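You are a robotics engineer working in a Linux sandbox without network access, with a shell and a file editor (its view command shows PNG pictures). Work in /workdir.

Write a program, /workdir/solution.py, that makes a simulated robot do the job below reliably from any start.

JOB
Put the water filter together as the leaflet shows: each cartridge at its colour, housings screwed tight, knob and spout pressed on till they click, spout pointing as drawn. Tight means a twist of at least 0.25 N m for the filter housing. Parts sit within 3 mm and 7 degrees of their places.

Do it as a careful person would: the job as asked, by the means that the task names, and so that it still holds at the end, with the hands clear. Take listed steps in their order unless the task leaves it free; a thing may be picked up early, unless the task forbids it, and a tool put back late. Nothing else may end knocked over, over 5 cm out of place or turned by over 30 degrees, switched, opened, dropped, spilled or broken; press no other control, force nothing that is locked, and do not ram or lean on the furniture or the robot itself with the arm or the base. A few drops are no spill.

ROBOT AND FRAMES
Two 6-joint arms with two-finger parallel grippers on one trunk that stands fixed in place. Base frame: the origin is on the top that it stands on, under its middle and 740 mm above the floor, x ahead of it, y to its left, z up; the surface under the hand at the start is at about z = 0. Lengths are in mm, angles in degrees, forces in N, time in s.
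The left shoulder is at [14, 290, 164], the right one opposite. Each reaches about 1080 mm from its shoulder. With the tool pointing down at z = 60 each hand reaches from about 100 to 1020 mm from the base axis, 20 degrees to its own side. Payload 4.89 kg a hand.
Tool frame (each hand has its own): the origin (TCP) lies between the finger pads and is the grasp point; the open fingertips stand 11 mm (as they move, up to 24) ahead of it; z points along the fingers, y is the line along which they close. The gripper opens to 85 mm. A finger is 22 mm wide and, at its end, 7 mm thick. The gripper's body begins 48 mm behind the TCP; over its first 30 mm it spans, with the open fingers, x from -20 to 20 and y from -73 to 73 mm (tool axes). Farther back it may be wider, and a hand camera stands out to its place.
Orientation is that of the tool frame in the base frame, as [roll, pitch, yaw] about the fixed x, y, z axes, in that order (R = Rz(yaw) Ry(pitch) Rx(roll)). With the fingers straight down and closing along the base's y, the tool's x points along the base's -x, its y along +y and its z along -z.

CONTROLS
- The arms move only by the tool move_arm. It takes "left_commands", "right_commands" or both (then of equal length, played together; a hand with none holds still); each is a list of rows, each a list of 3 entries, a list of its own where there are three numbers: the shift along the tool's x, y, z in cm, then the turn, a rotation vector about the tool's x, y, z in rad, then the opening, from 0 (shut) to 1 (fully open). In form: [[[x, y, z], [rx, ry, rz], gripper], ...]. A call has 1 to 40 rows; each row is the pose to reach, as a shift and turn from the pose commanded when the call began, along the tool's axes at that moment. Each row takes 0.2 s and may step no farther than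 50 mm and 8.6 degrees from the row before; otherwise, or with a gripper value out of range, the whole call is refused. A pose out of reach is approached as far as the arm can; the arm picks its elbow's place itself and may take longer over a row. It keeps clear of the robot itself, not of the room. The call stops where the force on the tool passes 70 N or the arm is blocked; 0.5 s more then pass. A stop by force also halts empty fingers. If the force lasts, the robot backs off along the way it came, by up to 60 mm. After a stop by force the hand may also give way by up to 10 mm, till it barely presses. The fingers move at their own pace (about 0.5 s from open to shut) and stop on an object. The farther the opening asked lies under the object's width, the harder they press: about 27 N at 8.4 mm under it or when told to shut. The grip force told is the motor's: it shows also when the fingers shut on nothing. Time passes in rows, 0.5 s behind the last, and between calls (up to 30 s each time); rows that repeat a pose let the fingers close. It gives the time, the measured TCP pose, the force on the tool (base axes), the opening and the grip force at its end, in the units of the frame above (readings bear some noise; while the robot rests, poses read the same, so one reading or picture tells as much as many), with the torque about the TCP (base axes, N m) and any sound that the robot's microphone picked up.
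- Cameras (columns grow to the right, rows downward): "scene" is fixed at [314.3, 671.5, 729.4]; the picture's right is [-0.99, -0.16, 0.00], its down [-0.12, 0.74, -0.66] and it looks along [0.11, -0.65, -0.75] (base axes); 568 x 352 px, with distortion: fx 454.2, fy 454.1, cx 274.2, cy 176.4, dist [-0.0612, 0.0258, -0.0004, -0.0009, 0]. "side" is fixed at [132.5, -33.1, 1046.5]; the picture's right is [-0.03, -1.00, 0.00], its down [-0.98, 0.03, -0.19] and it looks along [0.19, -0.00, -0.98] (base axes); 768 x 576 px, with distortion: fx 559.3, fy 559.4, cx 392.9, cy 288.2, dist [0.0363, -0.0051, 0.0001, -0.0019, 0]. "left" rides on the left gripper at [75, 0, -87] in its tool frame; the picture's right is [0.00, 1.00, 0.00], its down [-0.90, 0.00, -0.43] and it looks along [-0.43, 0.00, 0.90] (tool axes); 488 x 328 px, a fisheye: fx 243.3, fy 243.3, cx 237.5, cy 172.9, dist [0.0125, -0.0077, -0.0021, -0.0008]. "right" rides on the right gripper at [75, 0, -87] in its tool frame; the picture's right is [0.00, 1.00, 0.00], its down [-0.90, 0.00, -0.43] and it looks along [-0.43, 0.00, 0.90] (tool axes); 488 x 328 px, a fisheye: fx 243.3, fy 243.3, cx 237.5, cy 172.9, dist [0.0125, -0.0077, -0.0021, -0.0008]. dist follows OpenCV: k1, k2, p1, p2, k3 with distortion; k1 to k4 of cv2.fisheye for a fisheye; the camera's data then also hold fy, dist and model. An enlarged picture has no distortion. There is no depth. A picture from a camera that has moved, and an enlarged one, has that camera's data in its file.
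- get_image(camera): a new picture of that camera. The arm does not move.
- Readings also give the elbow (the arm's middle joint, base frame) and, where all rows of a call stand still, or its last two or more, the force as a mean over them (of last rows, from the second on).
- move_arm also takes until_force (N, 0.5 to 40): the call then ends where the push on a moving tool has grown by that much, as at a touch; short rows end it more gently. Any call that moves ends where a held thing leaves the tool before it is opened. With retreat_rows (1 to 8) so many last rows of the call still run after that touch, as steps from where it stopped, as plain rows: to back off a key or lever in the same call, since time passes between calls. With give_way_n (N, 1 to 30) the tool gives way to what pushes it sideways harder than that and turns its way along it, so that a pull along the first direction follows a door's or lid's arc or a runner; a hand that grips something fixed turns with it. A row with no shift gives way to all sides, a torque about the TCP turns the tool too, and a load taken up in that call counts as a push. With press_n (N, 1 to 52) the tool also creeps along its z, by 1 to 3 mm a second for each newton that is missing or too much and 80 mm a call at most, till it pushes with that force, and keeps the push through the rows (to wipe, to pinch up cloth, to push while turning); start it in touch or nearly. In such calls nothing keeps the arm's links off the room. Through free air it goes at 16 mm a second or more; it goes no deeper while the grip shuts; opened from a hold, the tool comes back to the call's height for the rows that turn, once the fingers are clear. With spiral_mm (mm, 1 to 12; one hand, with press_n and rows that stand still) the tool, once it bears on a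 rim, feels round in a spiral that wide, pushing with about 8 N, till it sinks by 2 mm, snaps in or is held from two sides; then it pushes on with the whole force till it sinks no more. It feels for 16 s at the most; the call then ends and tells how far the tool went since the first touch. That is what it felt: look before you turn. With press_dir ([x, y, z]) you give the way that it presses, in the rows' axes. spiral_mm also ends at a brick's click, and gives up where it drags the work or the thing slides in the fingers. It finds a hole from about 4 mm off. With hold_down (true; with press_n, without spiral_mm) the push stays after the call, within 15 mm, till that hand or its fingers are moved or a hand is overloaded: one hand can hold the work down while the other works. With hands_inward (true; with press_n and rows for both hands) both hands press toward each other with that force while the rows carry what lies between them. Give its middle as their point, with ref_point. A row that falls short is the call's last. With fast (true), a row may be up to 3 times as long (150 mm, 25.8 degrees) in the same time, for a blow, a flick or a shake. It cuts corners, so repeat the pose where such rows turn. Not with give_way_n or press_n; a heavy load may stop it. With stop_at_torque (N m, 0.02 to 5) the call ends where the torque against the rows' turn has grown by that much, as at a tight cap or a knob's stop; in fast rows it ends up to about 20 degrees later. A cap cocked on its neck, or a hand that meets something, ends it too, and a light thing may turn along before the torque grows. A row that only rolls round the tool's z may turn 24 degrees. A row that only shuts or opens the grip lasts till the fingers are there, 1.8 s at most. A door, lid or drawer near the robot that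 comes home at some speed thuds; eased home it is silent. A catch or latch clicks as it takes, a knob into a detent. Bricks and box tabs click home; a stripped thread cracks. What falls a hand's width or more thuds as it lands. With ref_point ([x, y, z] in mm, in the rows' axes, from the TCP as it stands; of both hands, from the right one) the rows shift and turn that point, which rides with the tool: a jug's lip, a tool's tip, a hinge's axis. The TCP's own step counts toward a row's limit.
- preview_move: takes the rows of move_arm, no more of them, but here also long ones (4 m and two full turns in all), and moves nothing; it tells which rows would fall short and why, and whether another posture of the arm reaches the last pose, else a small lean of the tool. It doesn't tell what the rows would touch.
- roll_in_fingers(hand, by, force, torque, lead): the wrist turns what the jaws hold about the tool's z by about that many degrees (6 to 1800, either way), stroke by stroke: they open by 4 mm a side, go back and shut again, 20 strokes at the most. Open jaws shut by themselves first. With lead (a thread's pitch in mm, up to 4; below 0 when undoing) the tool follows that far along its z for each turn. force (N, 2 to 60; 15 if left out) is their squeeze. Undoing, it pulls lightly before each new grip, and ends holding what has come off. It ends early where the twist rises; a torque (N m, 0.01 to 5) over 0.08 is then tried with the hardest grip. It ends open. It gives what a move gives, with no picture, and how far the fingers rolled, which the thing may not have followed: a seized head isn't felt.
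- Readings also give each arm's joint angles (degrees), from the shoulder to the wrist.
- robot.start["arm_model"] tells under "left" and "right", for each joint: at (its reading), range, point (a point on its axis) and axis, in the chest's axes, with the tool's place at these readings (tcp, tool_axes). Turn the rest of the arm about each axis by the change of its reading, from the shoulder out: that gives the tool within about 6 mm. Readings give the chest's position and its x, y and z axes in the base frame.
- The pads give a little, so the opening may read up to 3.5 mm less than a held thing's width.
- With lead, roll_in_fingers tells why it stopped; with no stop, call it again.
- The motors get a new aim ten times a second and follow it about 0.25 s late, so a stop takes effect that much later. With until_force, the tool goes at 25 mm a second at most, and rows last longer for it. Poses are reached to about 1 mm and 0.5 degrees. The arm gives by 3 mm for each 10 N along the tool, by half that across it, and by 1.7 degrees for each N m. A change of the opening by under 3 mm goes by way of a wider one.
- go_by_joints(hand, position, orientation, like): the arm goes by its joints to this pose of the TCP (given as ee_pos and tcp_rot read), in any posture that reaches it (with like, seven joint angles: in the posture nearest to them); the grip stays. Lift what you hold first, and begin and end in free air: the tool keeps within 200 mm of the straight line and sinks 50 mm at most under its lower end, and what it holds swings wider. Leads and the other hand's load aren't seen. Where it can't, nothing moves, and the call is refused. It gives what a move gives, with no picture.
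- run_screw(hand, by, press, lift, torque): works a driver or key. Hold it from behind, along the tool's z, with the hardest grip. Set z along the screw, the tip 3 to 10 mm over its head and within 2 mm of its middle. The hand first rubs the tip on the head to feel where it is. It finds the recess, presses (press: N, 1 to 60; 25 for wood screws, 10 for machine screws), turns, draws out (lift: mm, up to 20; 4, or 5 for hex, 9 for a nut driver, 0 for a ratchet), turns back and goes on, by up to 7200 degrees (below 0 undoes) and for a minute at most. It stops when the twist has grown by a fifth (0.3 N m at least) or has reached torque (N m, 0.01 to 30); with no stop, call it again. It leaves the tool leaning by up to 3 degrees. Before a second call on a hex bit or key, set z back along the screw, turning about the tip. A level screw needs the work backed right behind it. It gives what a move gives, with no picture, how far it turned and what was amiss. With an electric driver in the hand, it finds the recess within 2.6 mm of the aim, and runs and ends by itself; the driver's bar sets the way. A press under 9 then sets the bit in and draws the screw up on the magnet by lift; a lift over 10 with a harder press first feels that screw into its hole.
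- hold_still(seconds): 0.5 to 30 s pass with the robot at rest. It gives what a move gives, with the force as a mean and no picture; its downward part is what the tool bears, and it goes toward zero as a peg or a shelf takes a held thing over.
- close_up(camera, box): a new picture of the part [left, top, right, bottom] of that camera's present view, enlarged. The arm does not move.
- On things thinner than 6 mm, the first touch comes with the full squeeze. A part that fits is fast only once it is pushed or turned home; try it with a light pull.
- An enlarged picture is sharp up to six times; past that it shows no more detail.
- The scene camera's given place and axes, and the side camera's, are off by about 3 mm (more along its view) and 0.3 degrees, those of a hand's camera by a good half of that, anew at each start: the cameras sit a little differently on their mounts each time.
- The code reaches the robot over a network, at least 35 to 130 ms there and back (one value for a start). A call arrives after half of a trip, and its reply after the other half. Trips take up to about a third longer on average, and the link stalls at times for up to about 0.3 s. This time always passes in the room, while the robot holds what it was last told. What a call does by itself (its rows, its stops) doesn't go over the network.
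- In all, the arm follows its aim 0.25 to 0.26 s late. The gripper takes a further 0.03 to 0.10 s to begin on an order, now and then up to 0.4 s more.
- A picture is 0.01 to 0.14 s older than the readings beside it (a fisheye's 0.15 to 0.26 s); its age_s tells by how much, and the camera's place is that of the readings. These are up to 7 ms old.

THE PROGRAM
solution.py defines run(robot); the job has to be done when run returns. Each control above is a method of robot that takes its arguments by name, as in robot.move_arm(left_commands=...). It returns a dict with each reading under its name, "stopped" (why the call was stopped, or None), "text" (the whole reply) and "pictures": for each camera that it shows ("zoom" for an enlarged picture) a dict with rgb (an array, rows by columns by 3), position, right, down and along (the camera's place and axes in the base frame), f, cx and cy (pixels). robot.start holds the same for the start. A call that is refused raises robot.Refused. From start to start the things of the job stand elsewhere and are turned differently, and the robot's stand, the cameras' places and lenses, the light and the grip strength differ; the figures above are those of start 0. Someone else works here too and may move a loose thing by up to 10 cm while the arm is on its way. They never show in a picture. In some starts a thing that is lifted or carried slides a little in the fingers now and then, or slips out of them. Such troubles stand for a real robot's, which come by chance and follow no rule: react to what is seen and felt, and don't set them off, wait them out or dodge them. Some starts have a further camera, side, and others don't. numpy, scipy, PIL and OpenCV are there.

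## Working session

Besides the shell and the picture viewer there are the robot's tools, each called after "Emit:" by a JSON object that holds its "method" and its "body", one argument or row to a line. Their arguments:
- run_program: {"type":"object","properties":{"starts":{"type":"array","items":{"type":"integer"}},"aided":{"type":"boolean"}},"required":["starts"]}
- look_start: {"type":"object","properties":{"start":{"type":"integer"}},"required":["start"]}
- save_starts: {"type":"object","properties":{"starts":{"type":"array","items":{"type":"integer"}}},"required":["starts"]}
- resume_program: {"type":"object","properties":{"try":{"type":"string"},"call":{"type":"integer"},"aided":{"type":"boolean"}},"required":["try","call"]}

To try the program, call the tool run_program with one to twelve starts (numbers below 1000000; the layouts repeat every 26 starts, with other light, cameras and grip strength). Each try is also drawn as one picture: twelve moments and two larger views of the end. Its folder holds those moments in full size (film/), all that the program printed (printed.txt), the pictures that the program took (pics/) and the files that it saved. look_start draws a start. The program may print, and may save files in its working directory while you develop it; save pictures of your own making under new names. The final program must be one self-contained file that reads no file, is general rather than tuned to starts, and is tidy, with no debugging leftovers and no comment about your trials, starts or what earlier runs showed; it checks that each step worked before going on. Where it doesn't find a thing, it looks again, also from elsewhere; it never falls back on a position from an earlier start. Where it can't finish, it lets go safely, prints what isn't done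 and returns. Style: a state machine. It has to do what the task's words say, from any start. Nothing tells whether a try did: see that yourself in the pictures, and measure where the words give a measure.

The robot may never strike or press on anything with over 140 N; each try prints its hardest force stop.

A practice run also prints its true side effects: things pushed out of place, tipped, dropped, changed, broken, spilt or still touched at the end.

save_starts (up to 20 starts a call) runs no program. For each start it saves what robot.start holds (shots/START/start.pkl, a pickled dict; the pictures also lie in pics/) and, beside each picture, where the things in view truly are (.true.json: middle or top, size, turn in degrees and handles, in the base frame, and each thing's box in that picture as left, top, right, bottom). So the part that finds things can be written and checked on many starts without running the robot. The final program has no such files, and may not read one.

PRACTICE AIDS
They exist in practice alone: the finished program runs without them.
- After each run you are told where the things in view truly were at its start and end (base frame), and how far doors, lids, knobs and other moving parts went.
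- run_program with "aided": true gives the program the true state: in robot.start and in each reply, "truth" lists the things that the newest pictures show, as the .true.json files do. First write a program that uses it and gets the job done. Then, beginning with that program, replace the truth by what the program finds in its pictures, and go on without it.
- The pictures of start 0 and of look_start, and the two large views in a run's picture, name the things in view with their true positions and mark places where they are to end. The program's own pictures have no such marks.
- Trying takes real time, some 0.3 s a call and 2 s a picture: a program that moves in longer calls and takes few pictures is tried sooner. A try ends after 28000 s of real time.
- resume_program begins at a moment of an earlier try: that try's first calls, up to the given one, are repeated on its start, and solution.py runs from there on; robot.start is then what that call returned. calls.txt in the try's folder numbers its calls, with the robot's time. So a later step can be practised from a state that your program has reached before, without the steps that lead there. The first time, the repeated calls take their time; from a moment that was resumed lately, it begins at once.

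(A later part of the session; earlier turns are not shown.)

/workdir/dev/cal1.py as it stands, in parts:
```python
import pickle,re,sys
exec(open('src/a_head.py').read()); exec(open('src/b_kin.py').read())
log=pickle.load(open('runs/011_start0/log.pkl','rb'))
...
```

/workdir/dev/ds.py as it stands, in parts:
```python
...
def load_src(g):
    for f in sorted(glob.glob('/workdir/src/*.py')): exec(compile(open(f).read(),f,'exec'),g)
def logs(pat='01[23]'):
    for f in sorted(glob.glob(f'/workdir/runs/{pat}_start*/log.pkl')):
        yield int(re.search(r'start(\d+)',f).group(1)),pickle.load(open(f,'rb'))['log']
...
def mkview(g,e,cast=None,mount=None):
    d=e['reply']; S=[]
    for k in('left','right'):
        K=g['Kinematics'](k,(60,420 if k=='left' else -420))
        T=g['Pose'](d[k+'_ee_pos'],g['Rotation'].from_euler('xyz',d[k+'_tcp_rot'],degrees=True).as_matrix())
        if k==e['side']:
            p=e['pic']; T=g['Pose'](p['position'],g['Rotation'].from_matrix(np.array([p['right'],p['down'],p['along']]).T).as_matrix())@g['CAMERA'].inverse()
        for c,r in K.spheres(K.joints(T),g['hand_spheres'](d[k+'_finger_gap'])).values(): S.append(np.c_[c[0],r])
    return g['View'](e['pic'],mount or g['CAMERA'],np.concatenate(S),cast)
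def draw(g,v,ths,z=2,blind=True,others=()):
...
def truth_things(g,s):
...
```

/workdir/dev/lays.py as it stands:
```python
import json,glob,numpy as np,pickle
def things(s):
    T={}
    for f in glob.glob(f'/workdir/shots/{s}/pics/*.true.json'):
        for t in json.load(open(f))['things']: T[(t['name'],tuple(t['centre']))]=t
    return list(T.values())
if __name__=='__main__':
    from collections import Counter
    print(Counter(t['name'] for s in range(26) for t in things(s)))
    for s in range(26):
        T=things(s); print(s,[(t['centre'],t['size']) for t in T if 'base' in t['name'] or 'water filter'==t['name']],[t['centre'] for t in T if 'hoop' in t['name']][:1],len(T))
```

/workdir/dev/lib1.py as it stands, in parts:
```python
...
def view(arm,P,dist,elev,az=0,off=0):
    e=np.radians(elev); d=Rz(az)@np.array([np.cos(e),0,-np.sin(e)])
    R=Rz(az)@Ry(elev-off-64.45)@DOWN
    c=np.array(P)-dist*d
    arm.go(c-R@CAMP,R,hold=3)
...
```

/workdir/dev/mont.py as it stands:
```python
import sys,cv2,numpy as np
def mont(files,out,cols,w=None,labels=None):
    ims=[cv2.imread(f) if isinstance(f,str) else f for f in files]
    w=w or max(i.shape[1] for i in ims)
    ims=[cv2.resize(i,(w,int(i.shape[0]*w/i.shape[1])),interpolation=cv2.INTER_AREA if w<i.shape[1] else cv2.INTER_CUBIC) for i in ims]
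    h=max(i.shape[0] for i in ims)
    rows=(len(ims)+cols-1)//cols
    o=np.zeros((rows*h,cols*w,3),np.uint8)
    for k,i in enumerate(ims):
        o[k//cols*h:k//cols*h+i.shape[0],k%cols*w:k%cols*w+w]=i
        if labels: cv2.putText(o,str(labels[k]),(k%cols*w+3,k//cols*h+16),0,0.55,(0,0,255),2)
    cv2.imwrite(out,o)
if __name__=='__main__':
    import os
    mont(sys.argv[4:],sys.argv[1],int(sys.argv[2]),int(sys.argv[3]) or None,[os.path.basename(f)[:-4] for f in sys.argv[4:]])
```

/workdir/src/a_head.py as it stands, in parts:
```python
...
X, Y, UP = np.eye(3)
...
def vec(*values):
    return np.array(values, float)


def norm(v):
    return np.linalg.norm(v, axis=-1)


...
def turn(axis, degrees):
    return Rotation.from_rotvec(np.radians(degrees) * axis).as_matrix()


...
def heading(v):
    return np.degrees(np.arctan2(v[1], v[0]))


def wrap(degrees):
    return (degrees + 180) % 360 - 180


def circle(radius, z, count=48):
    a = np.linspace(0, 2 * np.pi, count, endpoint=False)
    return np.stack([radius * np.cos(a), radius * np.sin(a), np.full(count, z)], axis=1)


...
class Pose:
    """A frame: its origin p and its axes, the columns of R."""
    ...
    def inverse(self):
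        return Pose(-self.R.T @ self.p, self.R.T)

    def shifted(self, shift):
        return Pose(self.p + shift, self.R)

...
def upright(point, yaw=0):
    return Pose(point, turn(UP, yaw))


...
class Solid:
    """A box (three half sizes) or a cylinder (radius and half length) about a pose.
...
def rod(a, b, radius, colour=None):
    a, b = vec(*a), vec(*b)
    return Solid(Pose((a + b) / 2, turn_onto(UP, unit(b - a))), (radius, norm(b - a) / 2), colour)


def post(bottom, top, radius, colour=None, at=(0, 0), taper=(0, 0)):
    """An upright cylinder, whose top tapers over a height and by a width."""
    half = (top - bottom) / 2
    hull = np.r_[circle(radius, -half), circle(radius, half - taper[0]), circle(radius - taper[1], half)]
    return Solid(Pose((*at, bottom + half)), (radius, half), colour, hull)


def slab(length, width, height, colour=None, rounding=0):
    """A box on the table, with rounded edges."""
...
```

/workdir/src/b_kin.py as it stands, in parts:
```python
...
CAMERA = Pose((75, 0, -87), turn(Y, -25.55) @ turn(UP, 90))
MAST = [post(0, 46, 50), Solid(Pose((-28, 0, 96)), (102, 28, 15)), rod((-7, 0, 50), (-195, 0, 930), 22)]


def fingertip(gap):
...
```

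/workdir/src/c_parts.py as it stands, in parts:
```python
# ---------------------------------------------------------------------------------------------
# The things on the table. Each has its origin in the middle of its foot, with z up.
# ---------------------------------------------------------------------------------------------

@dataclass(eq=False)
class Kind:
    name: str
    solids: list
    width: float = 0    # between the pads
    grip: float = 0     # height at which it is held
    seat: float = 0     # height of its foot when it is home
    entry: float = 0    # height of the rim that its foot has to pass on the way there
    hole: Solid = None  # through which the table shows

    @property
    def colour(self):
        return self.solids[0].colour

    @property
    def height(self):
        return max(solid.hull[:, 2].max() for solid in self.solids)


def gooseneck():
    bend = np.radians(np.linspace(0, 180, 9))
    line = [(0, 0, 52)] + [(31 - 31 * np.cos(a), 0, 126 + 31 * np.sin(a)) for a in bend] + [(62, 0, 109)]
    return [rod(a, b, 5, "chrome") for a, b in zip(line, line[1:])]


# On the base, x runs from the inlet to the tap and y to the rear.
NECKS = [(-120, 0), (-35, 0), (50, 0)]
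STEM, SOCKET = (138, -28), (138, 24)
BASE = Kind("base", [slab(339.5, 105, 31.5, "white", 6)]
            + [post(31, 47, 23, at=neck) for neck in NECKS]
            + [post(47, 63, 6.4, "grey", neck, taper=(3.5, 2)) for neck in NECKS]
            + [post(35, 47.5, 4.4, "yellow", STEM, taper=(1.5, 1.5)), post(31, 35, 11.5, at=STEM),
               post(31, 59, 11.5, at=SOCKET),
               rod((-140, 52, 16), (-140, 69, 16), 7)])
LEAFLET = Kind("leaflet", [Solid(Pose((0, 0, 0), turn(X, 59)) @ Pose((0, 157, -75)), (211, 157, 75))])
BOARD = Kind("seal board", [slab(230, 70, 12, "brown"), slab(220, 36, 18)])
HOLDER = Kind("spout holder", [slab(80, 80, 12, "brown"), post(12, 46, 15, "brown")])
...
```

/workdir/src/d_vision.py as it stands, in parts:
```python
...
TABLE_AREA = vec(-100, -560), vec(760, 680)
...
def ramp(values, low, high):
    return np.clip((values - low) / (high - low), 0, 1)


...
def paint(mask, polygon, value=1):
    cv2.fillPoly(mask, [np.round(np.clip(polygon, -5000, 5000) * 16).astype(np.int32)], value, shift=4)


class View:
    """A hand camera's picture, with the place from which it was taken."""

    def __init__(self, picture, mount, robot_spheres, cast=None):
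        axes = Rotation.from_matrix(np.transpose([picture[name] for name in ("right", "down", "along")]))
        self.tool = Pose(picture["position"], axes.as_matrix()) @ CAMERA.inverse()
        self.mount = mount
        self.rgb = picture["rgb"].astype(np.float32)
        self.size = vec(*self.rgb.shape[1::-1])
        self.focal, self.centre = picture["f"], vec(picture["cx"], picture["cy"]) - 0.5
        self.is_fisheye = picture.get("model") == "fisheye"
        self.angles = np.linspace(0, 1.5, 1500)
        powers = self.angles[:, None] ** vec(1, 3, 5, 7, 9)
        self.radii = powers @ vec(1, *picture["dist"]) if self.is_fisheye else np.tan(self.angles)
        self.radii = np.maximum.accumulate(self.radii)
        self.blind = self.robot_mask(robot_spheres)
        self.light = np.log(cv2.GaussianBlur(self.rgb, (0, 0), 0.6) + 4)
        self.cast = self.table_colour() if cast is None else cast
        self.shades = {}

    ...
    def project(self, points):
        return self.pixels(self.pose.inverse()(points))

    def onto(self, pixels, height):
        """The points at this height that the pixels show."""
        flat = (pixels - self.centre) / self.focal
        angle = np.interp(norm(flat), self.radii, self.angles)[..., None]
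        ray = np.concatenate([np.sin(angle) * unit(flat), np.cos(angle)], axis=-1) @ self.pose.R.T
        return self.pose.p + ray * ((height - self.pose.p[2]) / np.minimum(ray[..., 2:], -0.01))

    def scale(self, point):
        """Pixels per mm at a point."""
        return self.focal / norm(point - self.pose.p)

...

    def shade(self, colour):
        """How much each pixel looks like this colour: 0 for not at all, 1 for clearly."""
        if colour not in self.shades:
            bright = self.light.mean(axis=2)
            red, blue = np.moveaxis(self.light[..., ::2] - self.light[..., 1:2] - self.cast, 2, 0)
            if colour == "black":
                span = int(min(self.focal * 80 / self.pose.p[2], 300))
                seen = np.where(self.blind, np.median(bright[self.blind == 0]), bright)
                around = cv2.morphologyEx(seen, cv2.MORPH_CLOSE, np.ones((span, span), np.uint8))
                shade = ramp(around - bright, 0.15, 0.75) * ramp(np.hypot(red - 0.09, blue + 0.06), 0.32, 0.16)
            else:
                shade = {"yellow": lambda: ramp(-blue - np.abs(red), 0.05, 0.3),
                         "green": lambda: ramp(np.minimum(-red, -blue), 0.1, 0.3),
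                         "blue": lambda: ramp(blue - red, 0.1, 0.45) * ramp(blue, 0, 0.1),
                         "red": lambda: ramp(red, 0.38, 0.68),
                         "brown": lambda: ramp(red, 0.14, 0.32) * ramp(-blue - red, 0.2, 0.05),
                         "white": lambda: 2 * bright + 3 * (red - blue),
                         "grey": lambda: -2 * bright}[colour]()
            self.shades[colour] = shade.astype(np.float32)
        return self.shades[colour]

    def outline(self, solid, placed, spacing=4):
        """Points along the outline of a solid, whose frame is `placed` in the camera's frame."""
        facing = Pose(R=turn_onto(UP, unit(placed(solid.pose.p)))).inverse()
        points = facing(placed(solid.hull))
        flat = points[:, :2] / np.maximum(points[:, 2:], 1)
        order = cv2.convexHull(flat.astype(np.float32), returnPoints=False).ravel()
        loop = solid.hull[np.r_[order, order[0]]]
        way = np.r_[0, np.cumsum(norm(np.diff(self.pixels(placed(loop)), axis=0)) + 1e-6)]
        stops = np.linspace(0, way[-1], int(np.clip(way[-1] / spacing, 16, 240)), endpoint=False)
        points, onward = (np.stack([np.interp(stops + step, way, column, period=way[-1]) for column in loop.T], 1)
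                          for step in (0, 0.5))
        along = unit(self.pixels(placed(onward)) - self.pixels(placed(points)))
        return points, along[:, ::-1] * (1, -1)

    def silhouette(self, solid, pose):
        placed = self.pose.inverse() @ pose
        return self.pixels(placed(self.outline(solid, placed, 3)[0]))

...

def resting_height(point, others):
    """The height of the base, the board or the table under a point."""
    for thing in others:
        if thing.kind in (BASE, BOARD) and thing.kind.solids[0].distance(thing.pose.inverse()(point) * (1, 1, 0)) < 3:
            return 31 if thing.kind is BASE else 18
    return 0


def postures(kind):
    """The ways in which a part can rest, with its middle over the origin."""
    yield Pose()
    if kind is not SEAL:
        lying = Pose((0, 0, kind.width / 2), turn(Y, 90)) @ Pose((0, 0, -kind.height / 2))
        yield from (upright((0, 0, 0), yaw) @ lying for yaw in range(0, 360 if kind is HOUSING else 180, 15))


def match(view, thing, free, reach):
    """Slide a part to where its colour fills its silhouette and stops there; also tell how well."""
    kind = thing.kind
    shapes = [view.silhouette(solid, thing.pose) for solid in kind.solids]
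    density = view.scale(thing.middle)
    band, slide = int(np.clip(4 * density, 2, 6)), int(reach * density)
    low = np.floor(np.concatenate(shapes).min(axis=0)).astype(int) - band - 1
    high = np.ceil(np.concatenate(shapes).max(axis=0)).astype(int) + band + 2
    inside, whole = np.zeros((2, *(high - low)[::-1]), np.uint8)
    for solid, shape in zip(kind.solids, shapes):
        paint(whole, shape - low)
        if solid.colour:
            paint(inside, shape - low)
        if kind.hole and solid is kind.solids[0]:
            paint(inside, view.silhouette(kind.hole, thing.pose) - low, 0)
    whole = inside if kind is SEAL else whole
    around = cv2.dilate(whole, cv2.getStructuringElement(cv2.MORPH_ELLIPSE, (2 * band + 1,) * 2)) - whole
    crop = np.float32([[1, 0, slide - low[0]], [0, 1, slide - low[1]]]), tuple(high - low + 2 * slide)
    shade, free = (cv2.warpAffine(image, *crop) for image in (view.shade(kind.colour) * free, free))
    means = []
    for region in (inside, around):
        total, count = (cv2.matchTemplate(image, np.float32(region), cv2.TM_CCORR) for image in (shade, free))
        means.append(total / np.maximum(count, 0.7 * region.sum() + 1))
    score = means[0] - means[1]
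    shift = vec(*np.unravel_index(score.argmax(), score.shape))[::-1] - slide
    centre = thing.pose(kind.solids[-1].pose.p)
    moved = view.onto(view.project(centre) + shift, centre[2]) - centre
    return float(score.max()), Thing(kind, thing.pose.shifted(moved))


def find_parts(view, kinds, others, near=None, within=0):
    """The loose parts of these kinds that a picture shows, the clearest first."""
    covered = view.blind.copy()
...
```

View /tmp/m.png

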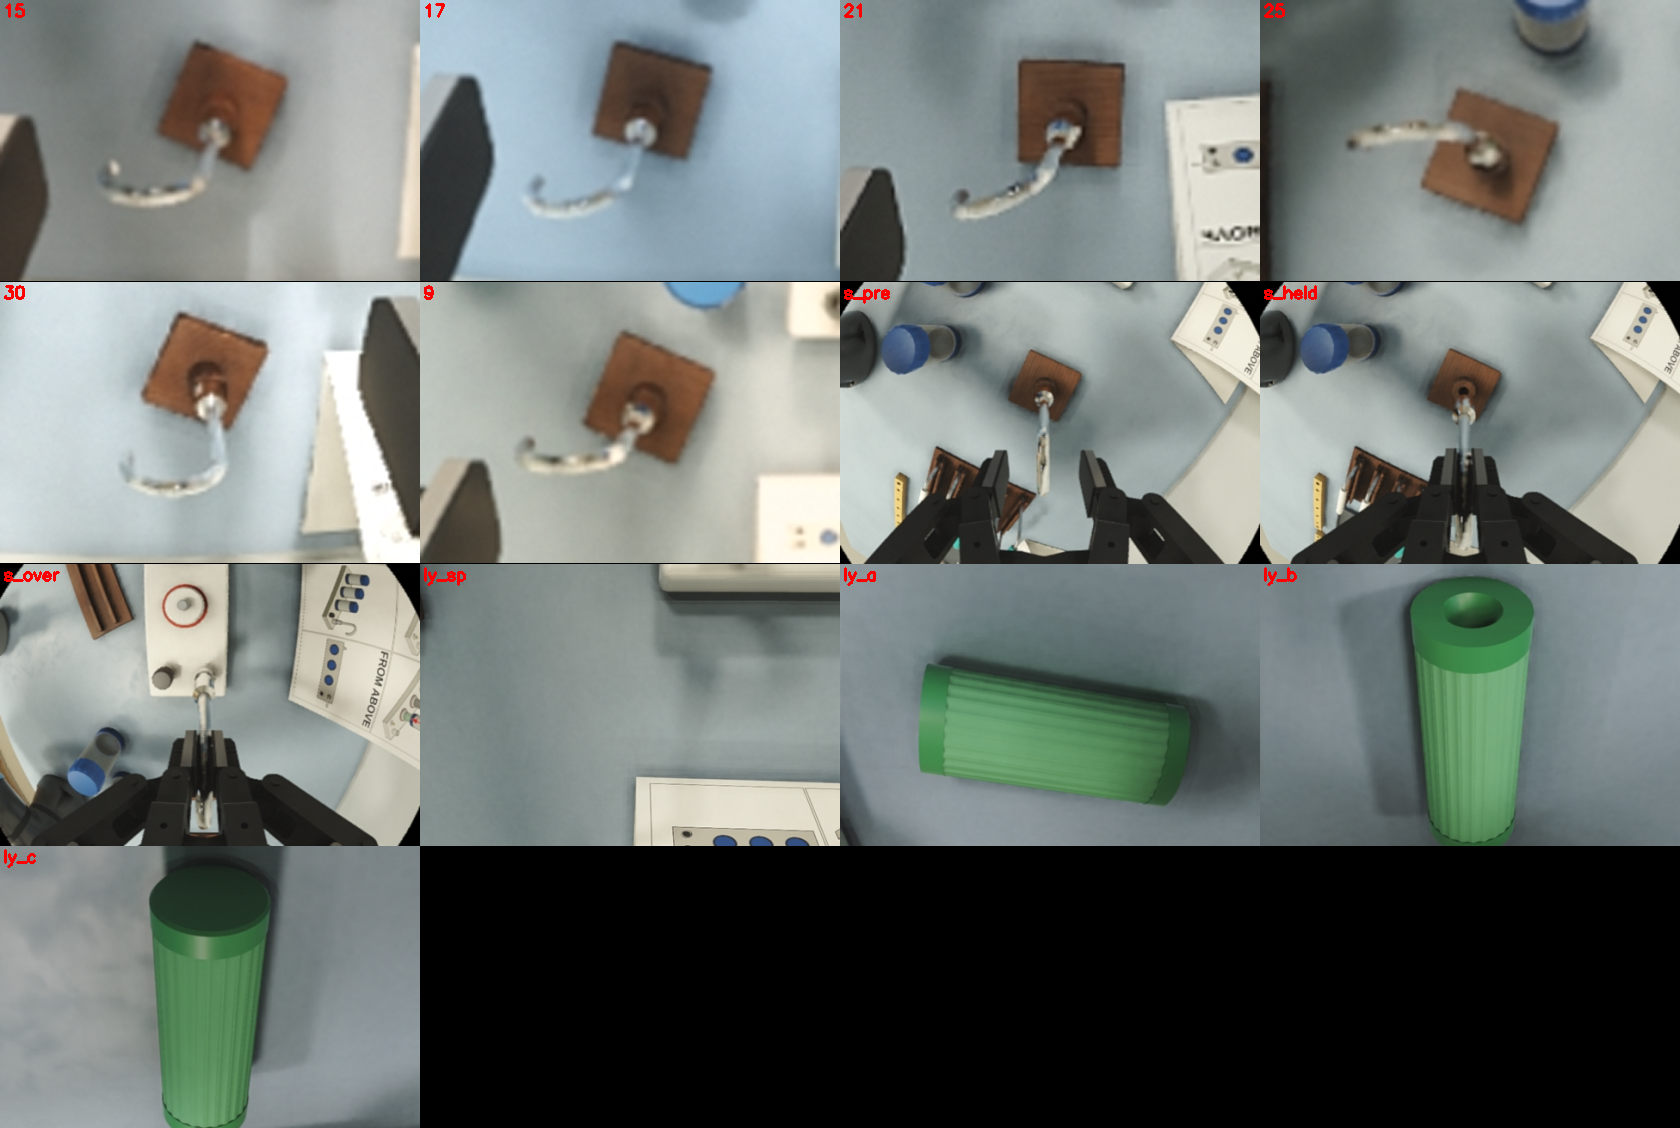

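```bash
cd /workdir && cp -r src /tmp/src_ctx2 && python3 - <<'E'
import re
p='src/c_parts.py'
open(p,'w').write('''# ---------------------------------------------------------------------------------------------
# The things on the table. Each has its origin in the middle of its foot, with z up.
# ---------------------------------------------------------------------------------------------

@dataclass(eq=False)
class Kind:
    name: str
    solids: list
    hole: Solid = None  # through which the table shows
    width: float = 0    # between the pads
    pinch: tuple = ()   # the point at which it is held
    depth: float = 0    # how far the fingertips reach past that point
    seat: float = 0     # height of its foot when it is home
    entry: float = 0    # height of the rim that its foot has to pass on the way there
    push: float = 0     # the force that takes it there, in N

    @property
    def colour(self):
        return self.solids[0].colour

    @cached_property
    def height(self):
        return max(solid.hull[:, 2].max() for solid in self.solids)

    @cached_property
    def skin(self):
        """Points on the surface and along the axes of a thing made of cylinders."""
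        return np.concatenate([solid.pose(np.r_[circle(solid.half[0], z, 8 if solid.half[0] > 7 else 0), [z * UP]])
                               for solid in self.solids
                               for z in np.linspace(-solid.half[1], solid.half[1], 2 + int(solid.half[1] / 12))])


def gooseneck():
    bend = np.radians(np.linspace(0, 180, 9))
    line = [(0, 0, 52)] + [(31 - 31 * np.cos(a), 0, 126 + 31 * np.sin(a)) for a in bend] + [(62, 0, 109)]
    return [rod(a, b, 5, "chrome") for a, b in zip(line, line[1:])]


# On the base, x runs from the inlet to the tap and y to the rear.
NECKS = [(-120, 0), (-35, 0), (50, 0)]
STEM, SOCKET = (138, -28), (138, 24)
LABELS = [Solid(Pose((x, -52, 16.5)), (35, 0.5, 8.5)) for x, _ in NECKS]
BASE = Kind("base", [slab(339.5, 105, 31.5, "white", 6), *LABELS,
                     *(post(31, 47, 23, at=neck) for neck in NECKS),
                     *(post(47, 63, 6.4, "grey", neck, taper=(3.5, 2)) for neck in NECKS),
                     post(35, 47.5, 4.4, "yellow", STEM, taper=(1.5, 1.5)), post(31, 35, 11.5, at=STEM),
                     post(31, 59, 11.5, at=SOCKET), rod((-140, 52, 16), (-140, 69, 16), 7)])
LEAFLET = Kind("leaflet", [Solid(Pose((0, 0, 0), turn(X, 59)) @ Pose((0, 157, -75)), (211, 157, 75))])
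BOARD = Kind("seal board", [slab(230, 70, 12, "brown"), slab(220, 36, 18)])
HOLDER = Kind("spout holder", [slab(80, 80, 12, "brown"), post(12, 46, 15, "brown")])
SPOUT_IN_HOLDER = 20

# The arms keep out of where the cameras have not searched: at first the whole rear of the table,
# then all that lies far to the sides of the base or behind its leaflet.
UNSEEN = Kind("rear of the table", [Solid(Pose((600, 0, 0)), (300, 800, 275))])
SURROUNDINGS = Kind("surroundings", [Solid(Pose((-850, 0, 0)), (300, 700, 140)),
                                     Solid(Pose((850, 0, 0)), (300, 700, 140)),
                                     Solid(Pose((0, 680, 0)), (1200, 300, 1200))])

SEAL = Kind("seal", [post(0, 4, 28, "red")], hole=post(1.9, 2.1, 23.5),
            width=56, pinch=(0, 0, 3), depth=6.5, seat=31.5, entry=47, push=3)
CARTRIDGES = [Kind(f"{colour} cartridge", [post(0, 90, 18, colour)],
                   width=36, pinch=(0, 0, 74), depth=14, seat=47, entry=63, push=6)
              for colour in ("yellow", "black", "green")]
CLEAR_TUBE = post(12, 87, 25)
HOUSING = Kind("housing", [post(0, 12, 27, "blue"), CLEAR_TUBE, post(87, 117, 27.2, "blue")], hole=post(11.9, 12.1, 24),
               width=55, pinch=(0, 0, 102), depth=15, seat=34.6, entry=47, push=8)
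KNOB = Kind("knob", [post(0, 24, 13, "black")],
            width=26, pinch=(0, 0, 15), depth=9, seat=35, entry=48, push=15)
SPOUT = Kind("spout", [post(26, 48, 10.5, "chrome"), post(0, 26, 6, "chrome"), *gooseneck()],
             width=10, pinch=(5, 0, 142), depth=24, seat=33, entry=59, push=15)


@dataclass(eq=False)
class Thing:
    kind: Kind
    pose: Pose

    @property
    def middle(self):
        return self.pose(self.kind.height / 2 * UP)

    @property
    def skin(self):
        return self.pose(self.kind.skin)

    @property
    def is_lying(self):
        return self.pose.tilt > 45

    def distance(self, points):
        local = self.pose.inverse()(points)
        return np.min([solid.distance(local) for solid in self.kind.solids], axis=0)

    def hides(self, eye, points, margin):
        local = self.pose.inverse()
        return np.any([solid.hides(local(eye), local(points), margin) for solid in self.kind.solids], axis=0)


''')
p='src/d_vision.py'
s=open(p).read()
s=s[:s.index('def resting_height')]
old=s[s.index('    def shade(self, colour):'):s.index('    def outline(self')]
new='''    def shade(self, colour):
        """How much each pixel looks like this colour: 0 for not at all, 1 for clearly."""
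        if colour not in self.shades:
            self.shades[colour] = self.new_shade(colour).astype(np.float32)
        return self.shades[colour]

    def new_shade(self, colour):
        bright = self.light.mean(axis=2)
        usual = np.median(bright[self.blind == 0])
        red, blue = np.moveaxis(self.light[..., ::2] - self.light[..., 1:2] - self.cast, 2, 0)
        if colour == "black":
            span = int(min(self.focal * 80 / self.pose.p[2], 300))
            seen = np.where(self.blind, usual, bright)
            around = cv2.morphologyEx(seen, cv2.MORPH_CLOSE, np.ones((span, span), np.uint8))
            return ramp(around - bright, 0.15, 0.75) * ramp(np.hypot(red - 0.09, blue + 0.06), 0.32, 0.16)
        if colour == "chrome":
            span = int(min(self.focal * 45 / self.pose.p[2], 100)) | 1
            around = np.log(cv2.medianBlur(self.rgb.astype(np.uint8), span) + 4.0)
            return ramp(norm(self.light - around), 0.04, 0.25)
        if colour == "red":
            return ramp(np.expm1(red) * np.exp(self.light[..., 1] - usual), 0.15, 0.55) * ramp(red + blue, -0.1, 0.1)
        if colour == "brown":
            return ramp(red, 0.14, 0.32) * ramp(-blue - red, 0.2, 0.05)
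        if colour == "yellow":
            return ramp(-blue - np.abs(red), 0.05, 0.3)
        if colour == "green":
            return ramp(np.minimum(-red, -blue), 0.1, 0.3)
        if colour == "blue":
            return ramp(blue - red, 0.1, 0.45) * ramp(blue, 0, 0.1)
        return 2 * bright + 3 * (red - blue) if colour == "white" else -2 * bright

'''
s=s.replace(old,new)
s=s.replace('''    def __init__(self, picture, mount, robot_spheres, cast=None):
        axes = Rotation.from_matrix(np.transpose([picture[name] for name in ("right", "down", "along")]))
        self.tool = Pose(picture["position"], axes.as_matrix()) @ CAMERA.inverse()
        self.mount = mount
''','''    def __init__(self, picture, tool, mount, robot_spheres, cast=None):
        self.tool, self.mount = tool, mount
''')
s=s.replace('''class View:''','''def tool_of(picture):
    """Where the tool was when its camera took a picture."""
    axes = Rotation.from_matrix(np.transpose([picture[name] for name in ("right", "down", "along")]))
    return Pose(picture["position"], axes.as_matrix()) @ CAMERA.inverse()


class View:''')
s+='''def postures(kind):
    """The ways in which a part can rest on the table."""
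    yield Pose()
    if kind is not SEAL:
        lying = Pose((0, 0, kind.width / 2), turn(Y, 90))
        yield from (upright((0, 0, 0), yaw) @ lying for yaw in range(0, 360 if kind is HOUSING else 180, 15))


def match(view, thing, free, reach):
    """Slide a part to where its colour fills its silhouette and stops there; also tell how well.

    Only the pixels that are `free` count.
    """
    kind = thing.kind
    shapes = [view.silhouette(solid, thing.pose) for solid in kind.solids]
    density = view.scale(thing.middle)
    band, slide = int(np.clip(4 * density, 2, 6)), int(reach * density)
    low = np.floor(np.concatenate(shapes).min(axis=0)).astype(int) - band - 1
    high = np.ceil(np.concatenate(shapes).max(axis=0)).astype(int) + band + 2
    regions = np.zeros((len(shapes), *(high - low)[::-1]), np.uint8)
    for region, shape in zip(regions, shapes):
        paint(region, shape - low)
    if kind.hole:
        paint(regions[0], view.silhouette(kind.hole, thing.pose) - low, 0)
    whole = regions.max(axis=0)
    around = cv2.dilate(whole, cv2.getStructuringElement(cv2.MORPH_ELLIPSE, (2 * band + 1,) * 2)) - whole
    insides = regions[::2] if kind is HOUSING else [whole]
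    crop = np.float32([[1, 0, slide - low[0]], [0, 1, slide - low[1]]]), tuple(high - low + 2 * slide)
    shade, free = (cv2.warpAffine(image, *crop) for image in (view.shade(kind.colour) * free, free))

    def mean(region):
        total, count = (cv2.matchTemplate(image, np.float32(region), cv2.TM_CCORR) for image in (shade, free))
        return total / np.maximum(count, 0.6 * region.sum() + 1)

    score = np.mean([mean(region) for region in insides], axis=0) - mean(around)
    shift = vec(*np.unravel_index(score.argmax(), score.shape))[::-1] - slide
    moved = view.onto(view.project(thing.middle) + shift, thing.middle[2]) - thing.middle
    return float(score.max()), Thing(kind, thing.pose.shifted(moved))


def uncovered(view, kind, others):
    """The pixels where a part of this kind could show and not be confused with another thing."""
    covered = view.blind.copy()
    for thing in others:
        if thing.kind.colour == "white":
            solids = thing.kind.solids[1:]
        else:
            is_dark = thing.kind in (BOARD, HOLDER) and kind.colour == "black"
            solids = thing.kind.solids if is_dark or thing.kind.width else []
        for solid in solids:
            paint(covered, view.silhouette(solid, thing.pose))
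    return np.float32(covered == 0)


def is_possible(view, part, others):
    """Whether a part could be at this place and be seen there."""
    middle = part.middle
    if np.any(middle[:2] < TABLE_AREA[0]) or np.any(middle[:2] > TABLE_AREA[1]):
        return False
    if any(solid.distance(part.skin).min() < -6 for solid in MAST + ARM_FEET):
        return False
    return not any(thing.distance(part.skin).min() < -6 or norm(thing.middle - middle) < thing.kind.width / 2
                   or thing.kind is LEAFLET and thing.hides(view.pose.p, middle[None], 0)[0] for thing in others)


def resting_height(point, others):
    """The height of the base, the board or the table under a point."""
    for thing in others:
        under = thing.kind.solids[0].distance(thing.pose.inverse()(point) * (1, 1, 0)) < 3
        if under and (thing.kind is BOARD or thing.kind.colour == "white"):
            return BOARD.height if thing.kind is BOARD else SEAL.seat
    return 0


def find_parts(view, kind, others, near=None, within=0):
    """The places where a picture seems to show a loose part of this kind, each with a score."""
    free = uncovered(view, kind, others)
    size = kind.width * view.focal / max(view.pose.p[2], 100)
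    blurred = cv2.GaussianBlur(view.shade(kind.colour) * free, (0, 0), size / 4)
    peaks = np.argwhere((blurred == cv2.dilate(blurred, np.ones((int(size / 2) | 1,) * 2))) & (blurred > 0.08))
    peaks = peaks[np.argsort(-blurred[tuple(peaks.T)]), ::-1]
    mark = kind.solids[-1].pose.p
    points = view.onto(peaks, mark[2])
    wanted = np.all((points[:, :2] > TABLE_AREA[0]) & (points[:, :2] < TABLE_AREA[1]), axis=1)
    for thing in others:
        if thing.kind in (LEAFLET, SURROUNDINGS):
            wanted &= ~thing.hides(view.pose.p, points, -10)
    if near is not None:
        wanted &= norm((points - near)[:, :2]) < within + kind.width
    found = []
    for peak in peaks[wanted][:16]:
        floor = resting_height(view.onto(peak, 25), others) * UP
        guesses = []
        for posture in postures(kind):
            pose = posture.shifted(floor)
            pose = pose.shifted(view.onto(peak, pose(mark)[2]) - pose(mark))
            guesses.append(match(view, Thing(kind, pose), free, 0.7 * kind.width))
            if guesses[0][0] < 0.08:
                break
        for _, guess in (guesses[0], max(guesses, key=lambda guess: guess[0])):
            score, part = match(view, guess, free, 8)
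            found.append((score - 0.1 * part.is_lying, part))
    return [(score, part) for score, part in found if is_possible(view, part, others)]


def find_spout(views, holder, others):
    """The spout in its holder, turned as the pictures show it, with a score."""
    frees = [uncovered(view, SPOUT, others) for view in views]
    guesses = [Thing(SPOUT, upright(holder.pose.p + SPOUT_IN_HOLDER * UP, yaw)) for yaw in range(0, 360, 6)]
    scores = [np.mean([match(view, guess, free, 4)[0] for view, free in zip(views, frees)]) for guess in guesses]
    return max(scores), guesses[np.argmax(scores)]


'''
open(p,'w').write(s)
p='src/b_kin.py'
s=open(p).read()
s=s.replace('''rod((-7, 0, 50), (-195, 0, 930), 22)]
''','''rod((-7, 0, 50), (-195, 0, 930), 22)]
ARM_FEET = [post(0, 100, 80, at=(60, y)) for y in (420, -420)]
''')
open(p,'w').write(s)
p='dev/ds.py'
s=open(p).read()
s=s.replace("return g['View'](e['pic'],mount","return g['View'](e['pic'],g['tool_of'](e['pic']),mount")
open(p,'w').write(s)
E
cat > dev/t.py <<'E'
from ds import *
import time
load_src(globals()); G=globals()
KS=[HOUSING,CARTRIDGES[0],CARTRIDGES[2],SEAL,CARTRIDGES[1],KNOB]
for s,L in logs():
    T=truth_things(G,s); fixed=[t for t in T if t.kind not in KS]; fixed.append(Thing(SURROUNDINGS,T[0].pose))
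    V=[mkview(G,e) for e in L if e['tag']=='survey']; t0=time.time(); out=[]
    sc,sp=find_spout(V[-1:],[t for t in T if t.kind is HOLDER][0],[t for t in T if t.kind is not SPOUT]); tr=[t for t in T if t.kind is SPOUT][0]
    out.append('sp %.2f %d'%(sc,wrap(heading(sp.pose.R[:,0])-heading(tr.pose.R[:,0]))))
    for k in KS:
        C=sorted([(sc,i,t) for i,v in enumerate(V) for sc,t in find_parts(v,k,fixed)],key=lambda x:-x[0]); n=0; want=3 if k in(SEAL,HOUSING) else 1; tmp=list(fixed)
        for sc,i,t in C:
            if n>want or not is_possible(V[i],t,tmp): continue
            d=min(norm(t.middle-u.middle) for u in T if u.kind is k)
            out.append(('%s'%k.name[:2] if n==0 else '')+('L' if t.is_lying else '')+(' |' if n==want else ' ')+('%.2f'%sc)[1:]+('' if d<8 else '(%.0f)'%d)); n+=1; tmp.append(t)
            if n<=want and d<30: fixed.append(t)
    print(s,len(V),'%.1fs'%(time.time()-t0),' '.join(out))
E
python3 dev/t.py
```

```text
1 1 2.6s sp 0.15 -1 ho .66  .64  .63  |.05(74) ye .79 gr .89 se .37  .36  .32  |.06(459) bl .80  |.36(300) kn .54  |.47(699)
15 2 5.2s sp 0.46 -2 ho .92  .64  .60  |.10(114) ye .81 gr .88 se .45  .42  .42  |.07(403) bl .79  |.41(459) kn .75  |.50(732)
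1 1 2.4s sp 0.11 155 ho .67  .64  .62  |.06(75) ye .76  |.05(297) gr .89 se .40  .39  .34  |.06(459) bl .81  |.36(301) kn .53  |.47(700)
12 1 2.5s sp 0.25 2 ho .60  .55  .53 L |.44(90) ye .80  |.07(345) gr .86 se .39  .36  .02(484) bl .83  |.31(280) kn .55  |.53(643)
17 2 4.9s sp 0.33 2 ho .73  .68  .68  |.09(85) ye .80  |.04(383) gr .82(9) se .37  .36  .31 bl .83 L |.33(143) kn .67  |.54(652)
21 2 4.9s sp 0.45 2 ho .84  .62  .60  |.03(113) ye .82  |.05(429) gr .87 se .43  .42  .39  |.04(417) bl .80  |.49(485) kn .59  |.53(607)
25 2 4.5s sp 0.44 1 ho .59  .55 L .11(98)  |.05(54) ye .79 gr .85 se .37  .36  .04(360) bl .77  |.54(266) kn .78  |.53(601)
30 2 4.4s sp 0.28 -3 ho .72  .62  .51 L |.46(78) ye .81 gr .83 se .35  .32  .32  |.07(412) bl .79  |.32(549) kn .78  |.53(273)
44 1 2.7s sp 0.31 0 ho .70  .61  .55  |.08(96) ye .85  |.04(437) gr .87 se .37  .35 bl .84  |.50(452) kn .49  |.45(781)
9 2 4.8s sp 0.39 -1 ho .91  .69  .63  |.05(84) ye .78 gr .84 se .32  .31  .30  |.03(365) bl .81  |.50(402) kn .59  |.55(756)
```

```bash
cd /workdir && cat > dev/t1.py <<'E'
from ds import *
load_src(globals()); G=globals()
KS=[HOUSING,CARTRIDGES[0],CARTRIDGES[2],SEAL,CARTRIDGES[1],KNOB]; ims=[]
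for s,L in logs('013'):
    if s not in(12,25,44): continue
    T=truth_things(G,s); fixed=[t for t in T if t.kind not in KS]; fixed.append(Thing(SURROUNDINGS,T[0].pose))
    for v in [mkview(G,e) for e in L if e['tag']=='survey']:
        F=[]
        for k in (KNOB,CARTRIDGES[1],SEAL,HOUSING):
            F+=[(sc,t) for sc,t in find_parts(v,k,fixed+[t for t in T if t.kind in KS[:KS.index(k)]]) if sc>(.35 if k.colour=='black' else .2)]
        im=draw(G,v,[t for _,t in F])
        for sc,t in F: cv2.putText(im,'%.2f'%sc,tuple((2*v.project(t.middle)).astype(int)),0,.5,(0,0,255),1)
        ims.append(im)
mont(ims,'/tmp/m.png',2,900)
E
python3 dev/t1.py
```

```text
(no output)
```

View /tmp/m.png

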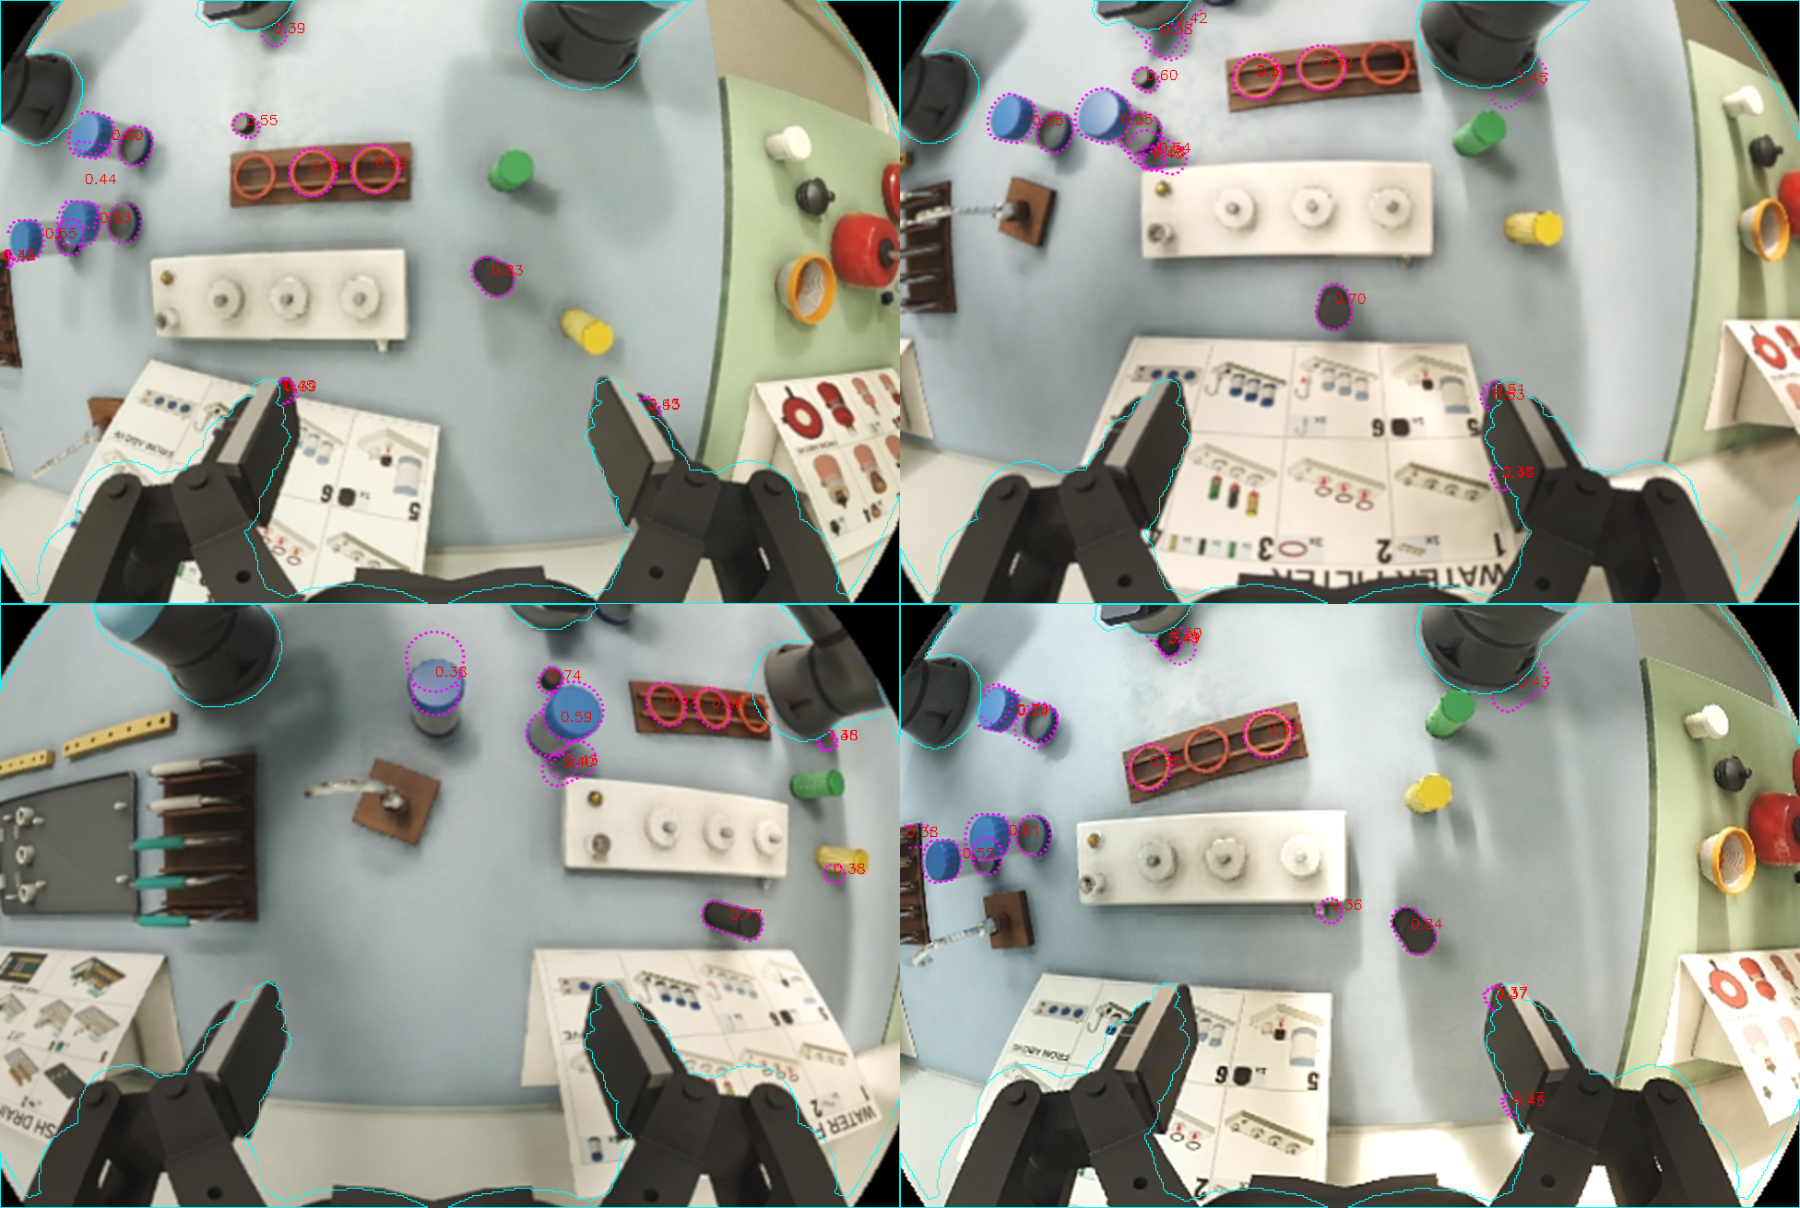

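```bash
cd /workdir && python3 - <<'E'
p='src/d_vision.py'
s=open(p).read()
s=s.replace('''    whole = regions.max(axis=0)
    around = cv2.dilate(whole, cv2.getStructuringElement(cv2.MORPH_ELLIPSE, (2 * band + 1,) * 2)) - whole
    insides = regions[::2] if kind is HOUSING else [whole]
''','''    whole = regions.max(axis=0)
    weighed = [(0.25, regions[0]), (0.75, regions[2])] if kind is HOUSING else [(1, whole)]
    around = cv2.dilate(whole, cv2.getStructuringElement(cv2.MORPH_ELLIPSE, (2 * band + 1,) * 2))
    weighed.append((-1, around > np.max([region for _, region in weighed], axis=0)))
''')
s=s.replace('''    score = np.mean([mean(region) for region in insides], axis=0) - mean(around)
''','''    score = sum(weight * mean(region) for weight, region in weighed)
''')
s=s.replace('''    covered = view.blind.copy()
    for thing in others:
        if thing.kind.colour == "white":''','''    covered = cv2.dilate(view.blind, np.ones((11, 11) if kind.colour in ("black", "chrome") else (1, 1), np.uint8))
    for thing in others:
        if thing.kind.colour == "white":''')
s=s.replace("(0, 0), size / 4)","(0, 0), size / (10 if kind is SEAL else 4))")
s=s.replace("peaks[wanted][:16]","peaks[wanted][:20]")
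open(p,'w').write(s)
E
python3 dev/t.py
```

```text
1 1 3.4s sp 0.15 -1 ho .75  .73  .73  |.09(60) ye .79 gr .89 se .37  .36  .32  |.06(459) bl .80  |.24(152) kn .54  |.43(391)
15 2 6.4s sp 0.46 -2 ho .91  .77  .73  |.15(53) ye .81 gr .88 se .46  .42  .42  |.08(396) bl .79  |.41(453) kn .75  |.42(156)
1 1 2.7s sp 0.11 155 ho .75  .75  .72  |.09(61) ye .76  |.05(297) gr .89 se .40  .39  .34  |.06(459) bl .81  |.24(812) kn .53  |.43(390)
12 1 2.4s sp 0.25 2 ho .70  .68 L .64(88) L |.57(74) ye .80  |.07(345) gr .86 se .39  .36  .34  |.02(484) bl .83  |.29(96) kn .55  |.46(344)
17 2 5.4s sp 0.33 2 ho .78  .77  .75  |.13(87) ye .80  |.04(383) gr .82(9) se .39  .38  .36  |.02(389) bl .83 L |.36(294) kn .67  |.38(185)
21 2 5.7s sp 0.45 2 ho .85  .75  .73 L |.55(71) ye .82  |.05(429) gr .87 se .44  .42  .42  |.04(417) bl .80  |.41(472) kn .59  |.49(342)
25 2 4.6s sp 0.44 1 ho .73  .67  .09(58)  |.05(55) ye .79 gr .85 se .37  .37  .36  |.04(360) bl .77  |.54(266) kn .76  |.60(160)
30 2 4.3s sp 0.28 -3 ho .81  .65  .64 L |.64(74) ye .81 gr .83 se .35  .32  .32  |.07(412) bl .81  |.27(529) kn .78  |.37(189)
44 1 2.6s sp 0.31 0 ho .77  .73 L .53(108)  |.47 ye .85  |.04(437) gr .87 se .37  .35  .34 bl .84  |.37(788) kn .56  |.43(406)
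9 2 4.0s sp 0.39 -1 ho .88  .77  .72  |.07(65) ye .78 gr .84 se .32  .31  .30  |.03(365) bl .81  |.41(390) kn .59  |.32(375)
```

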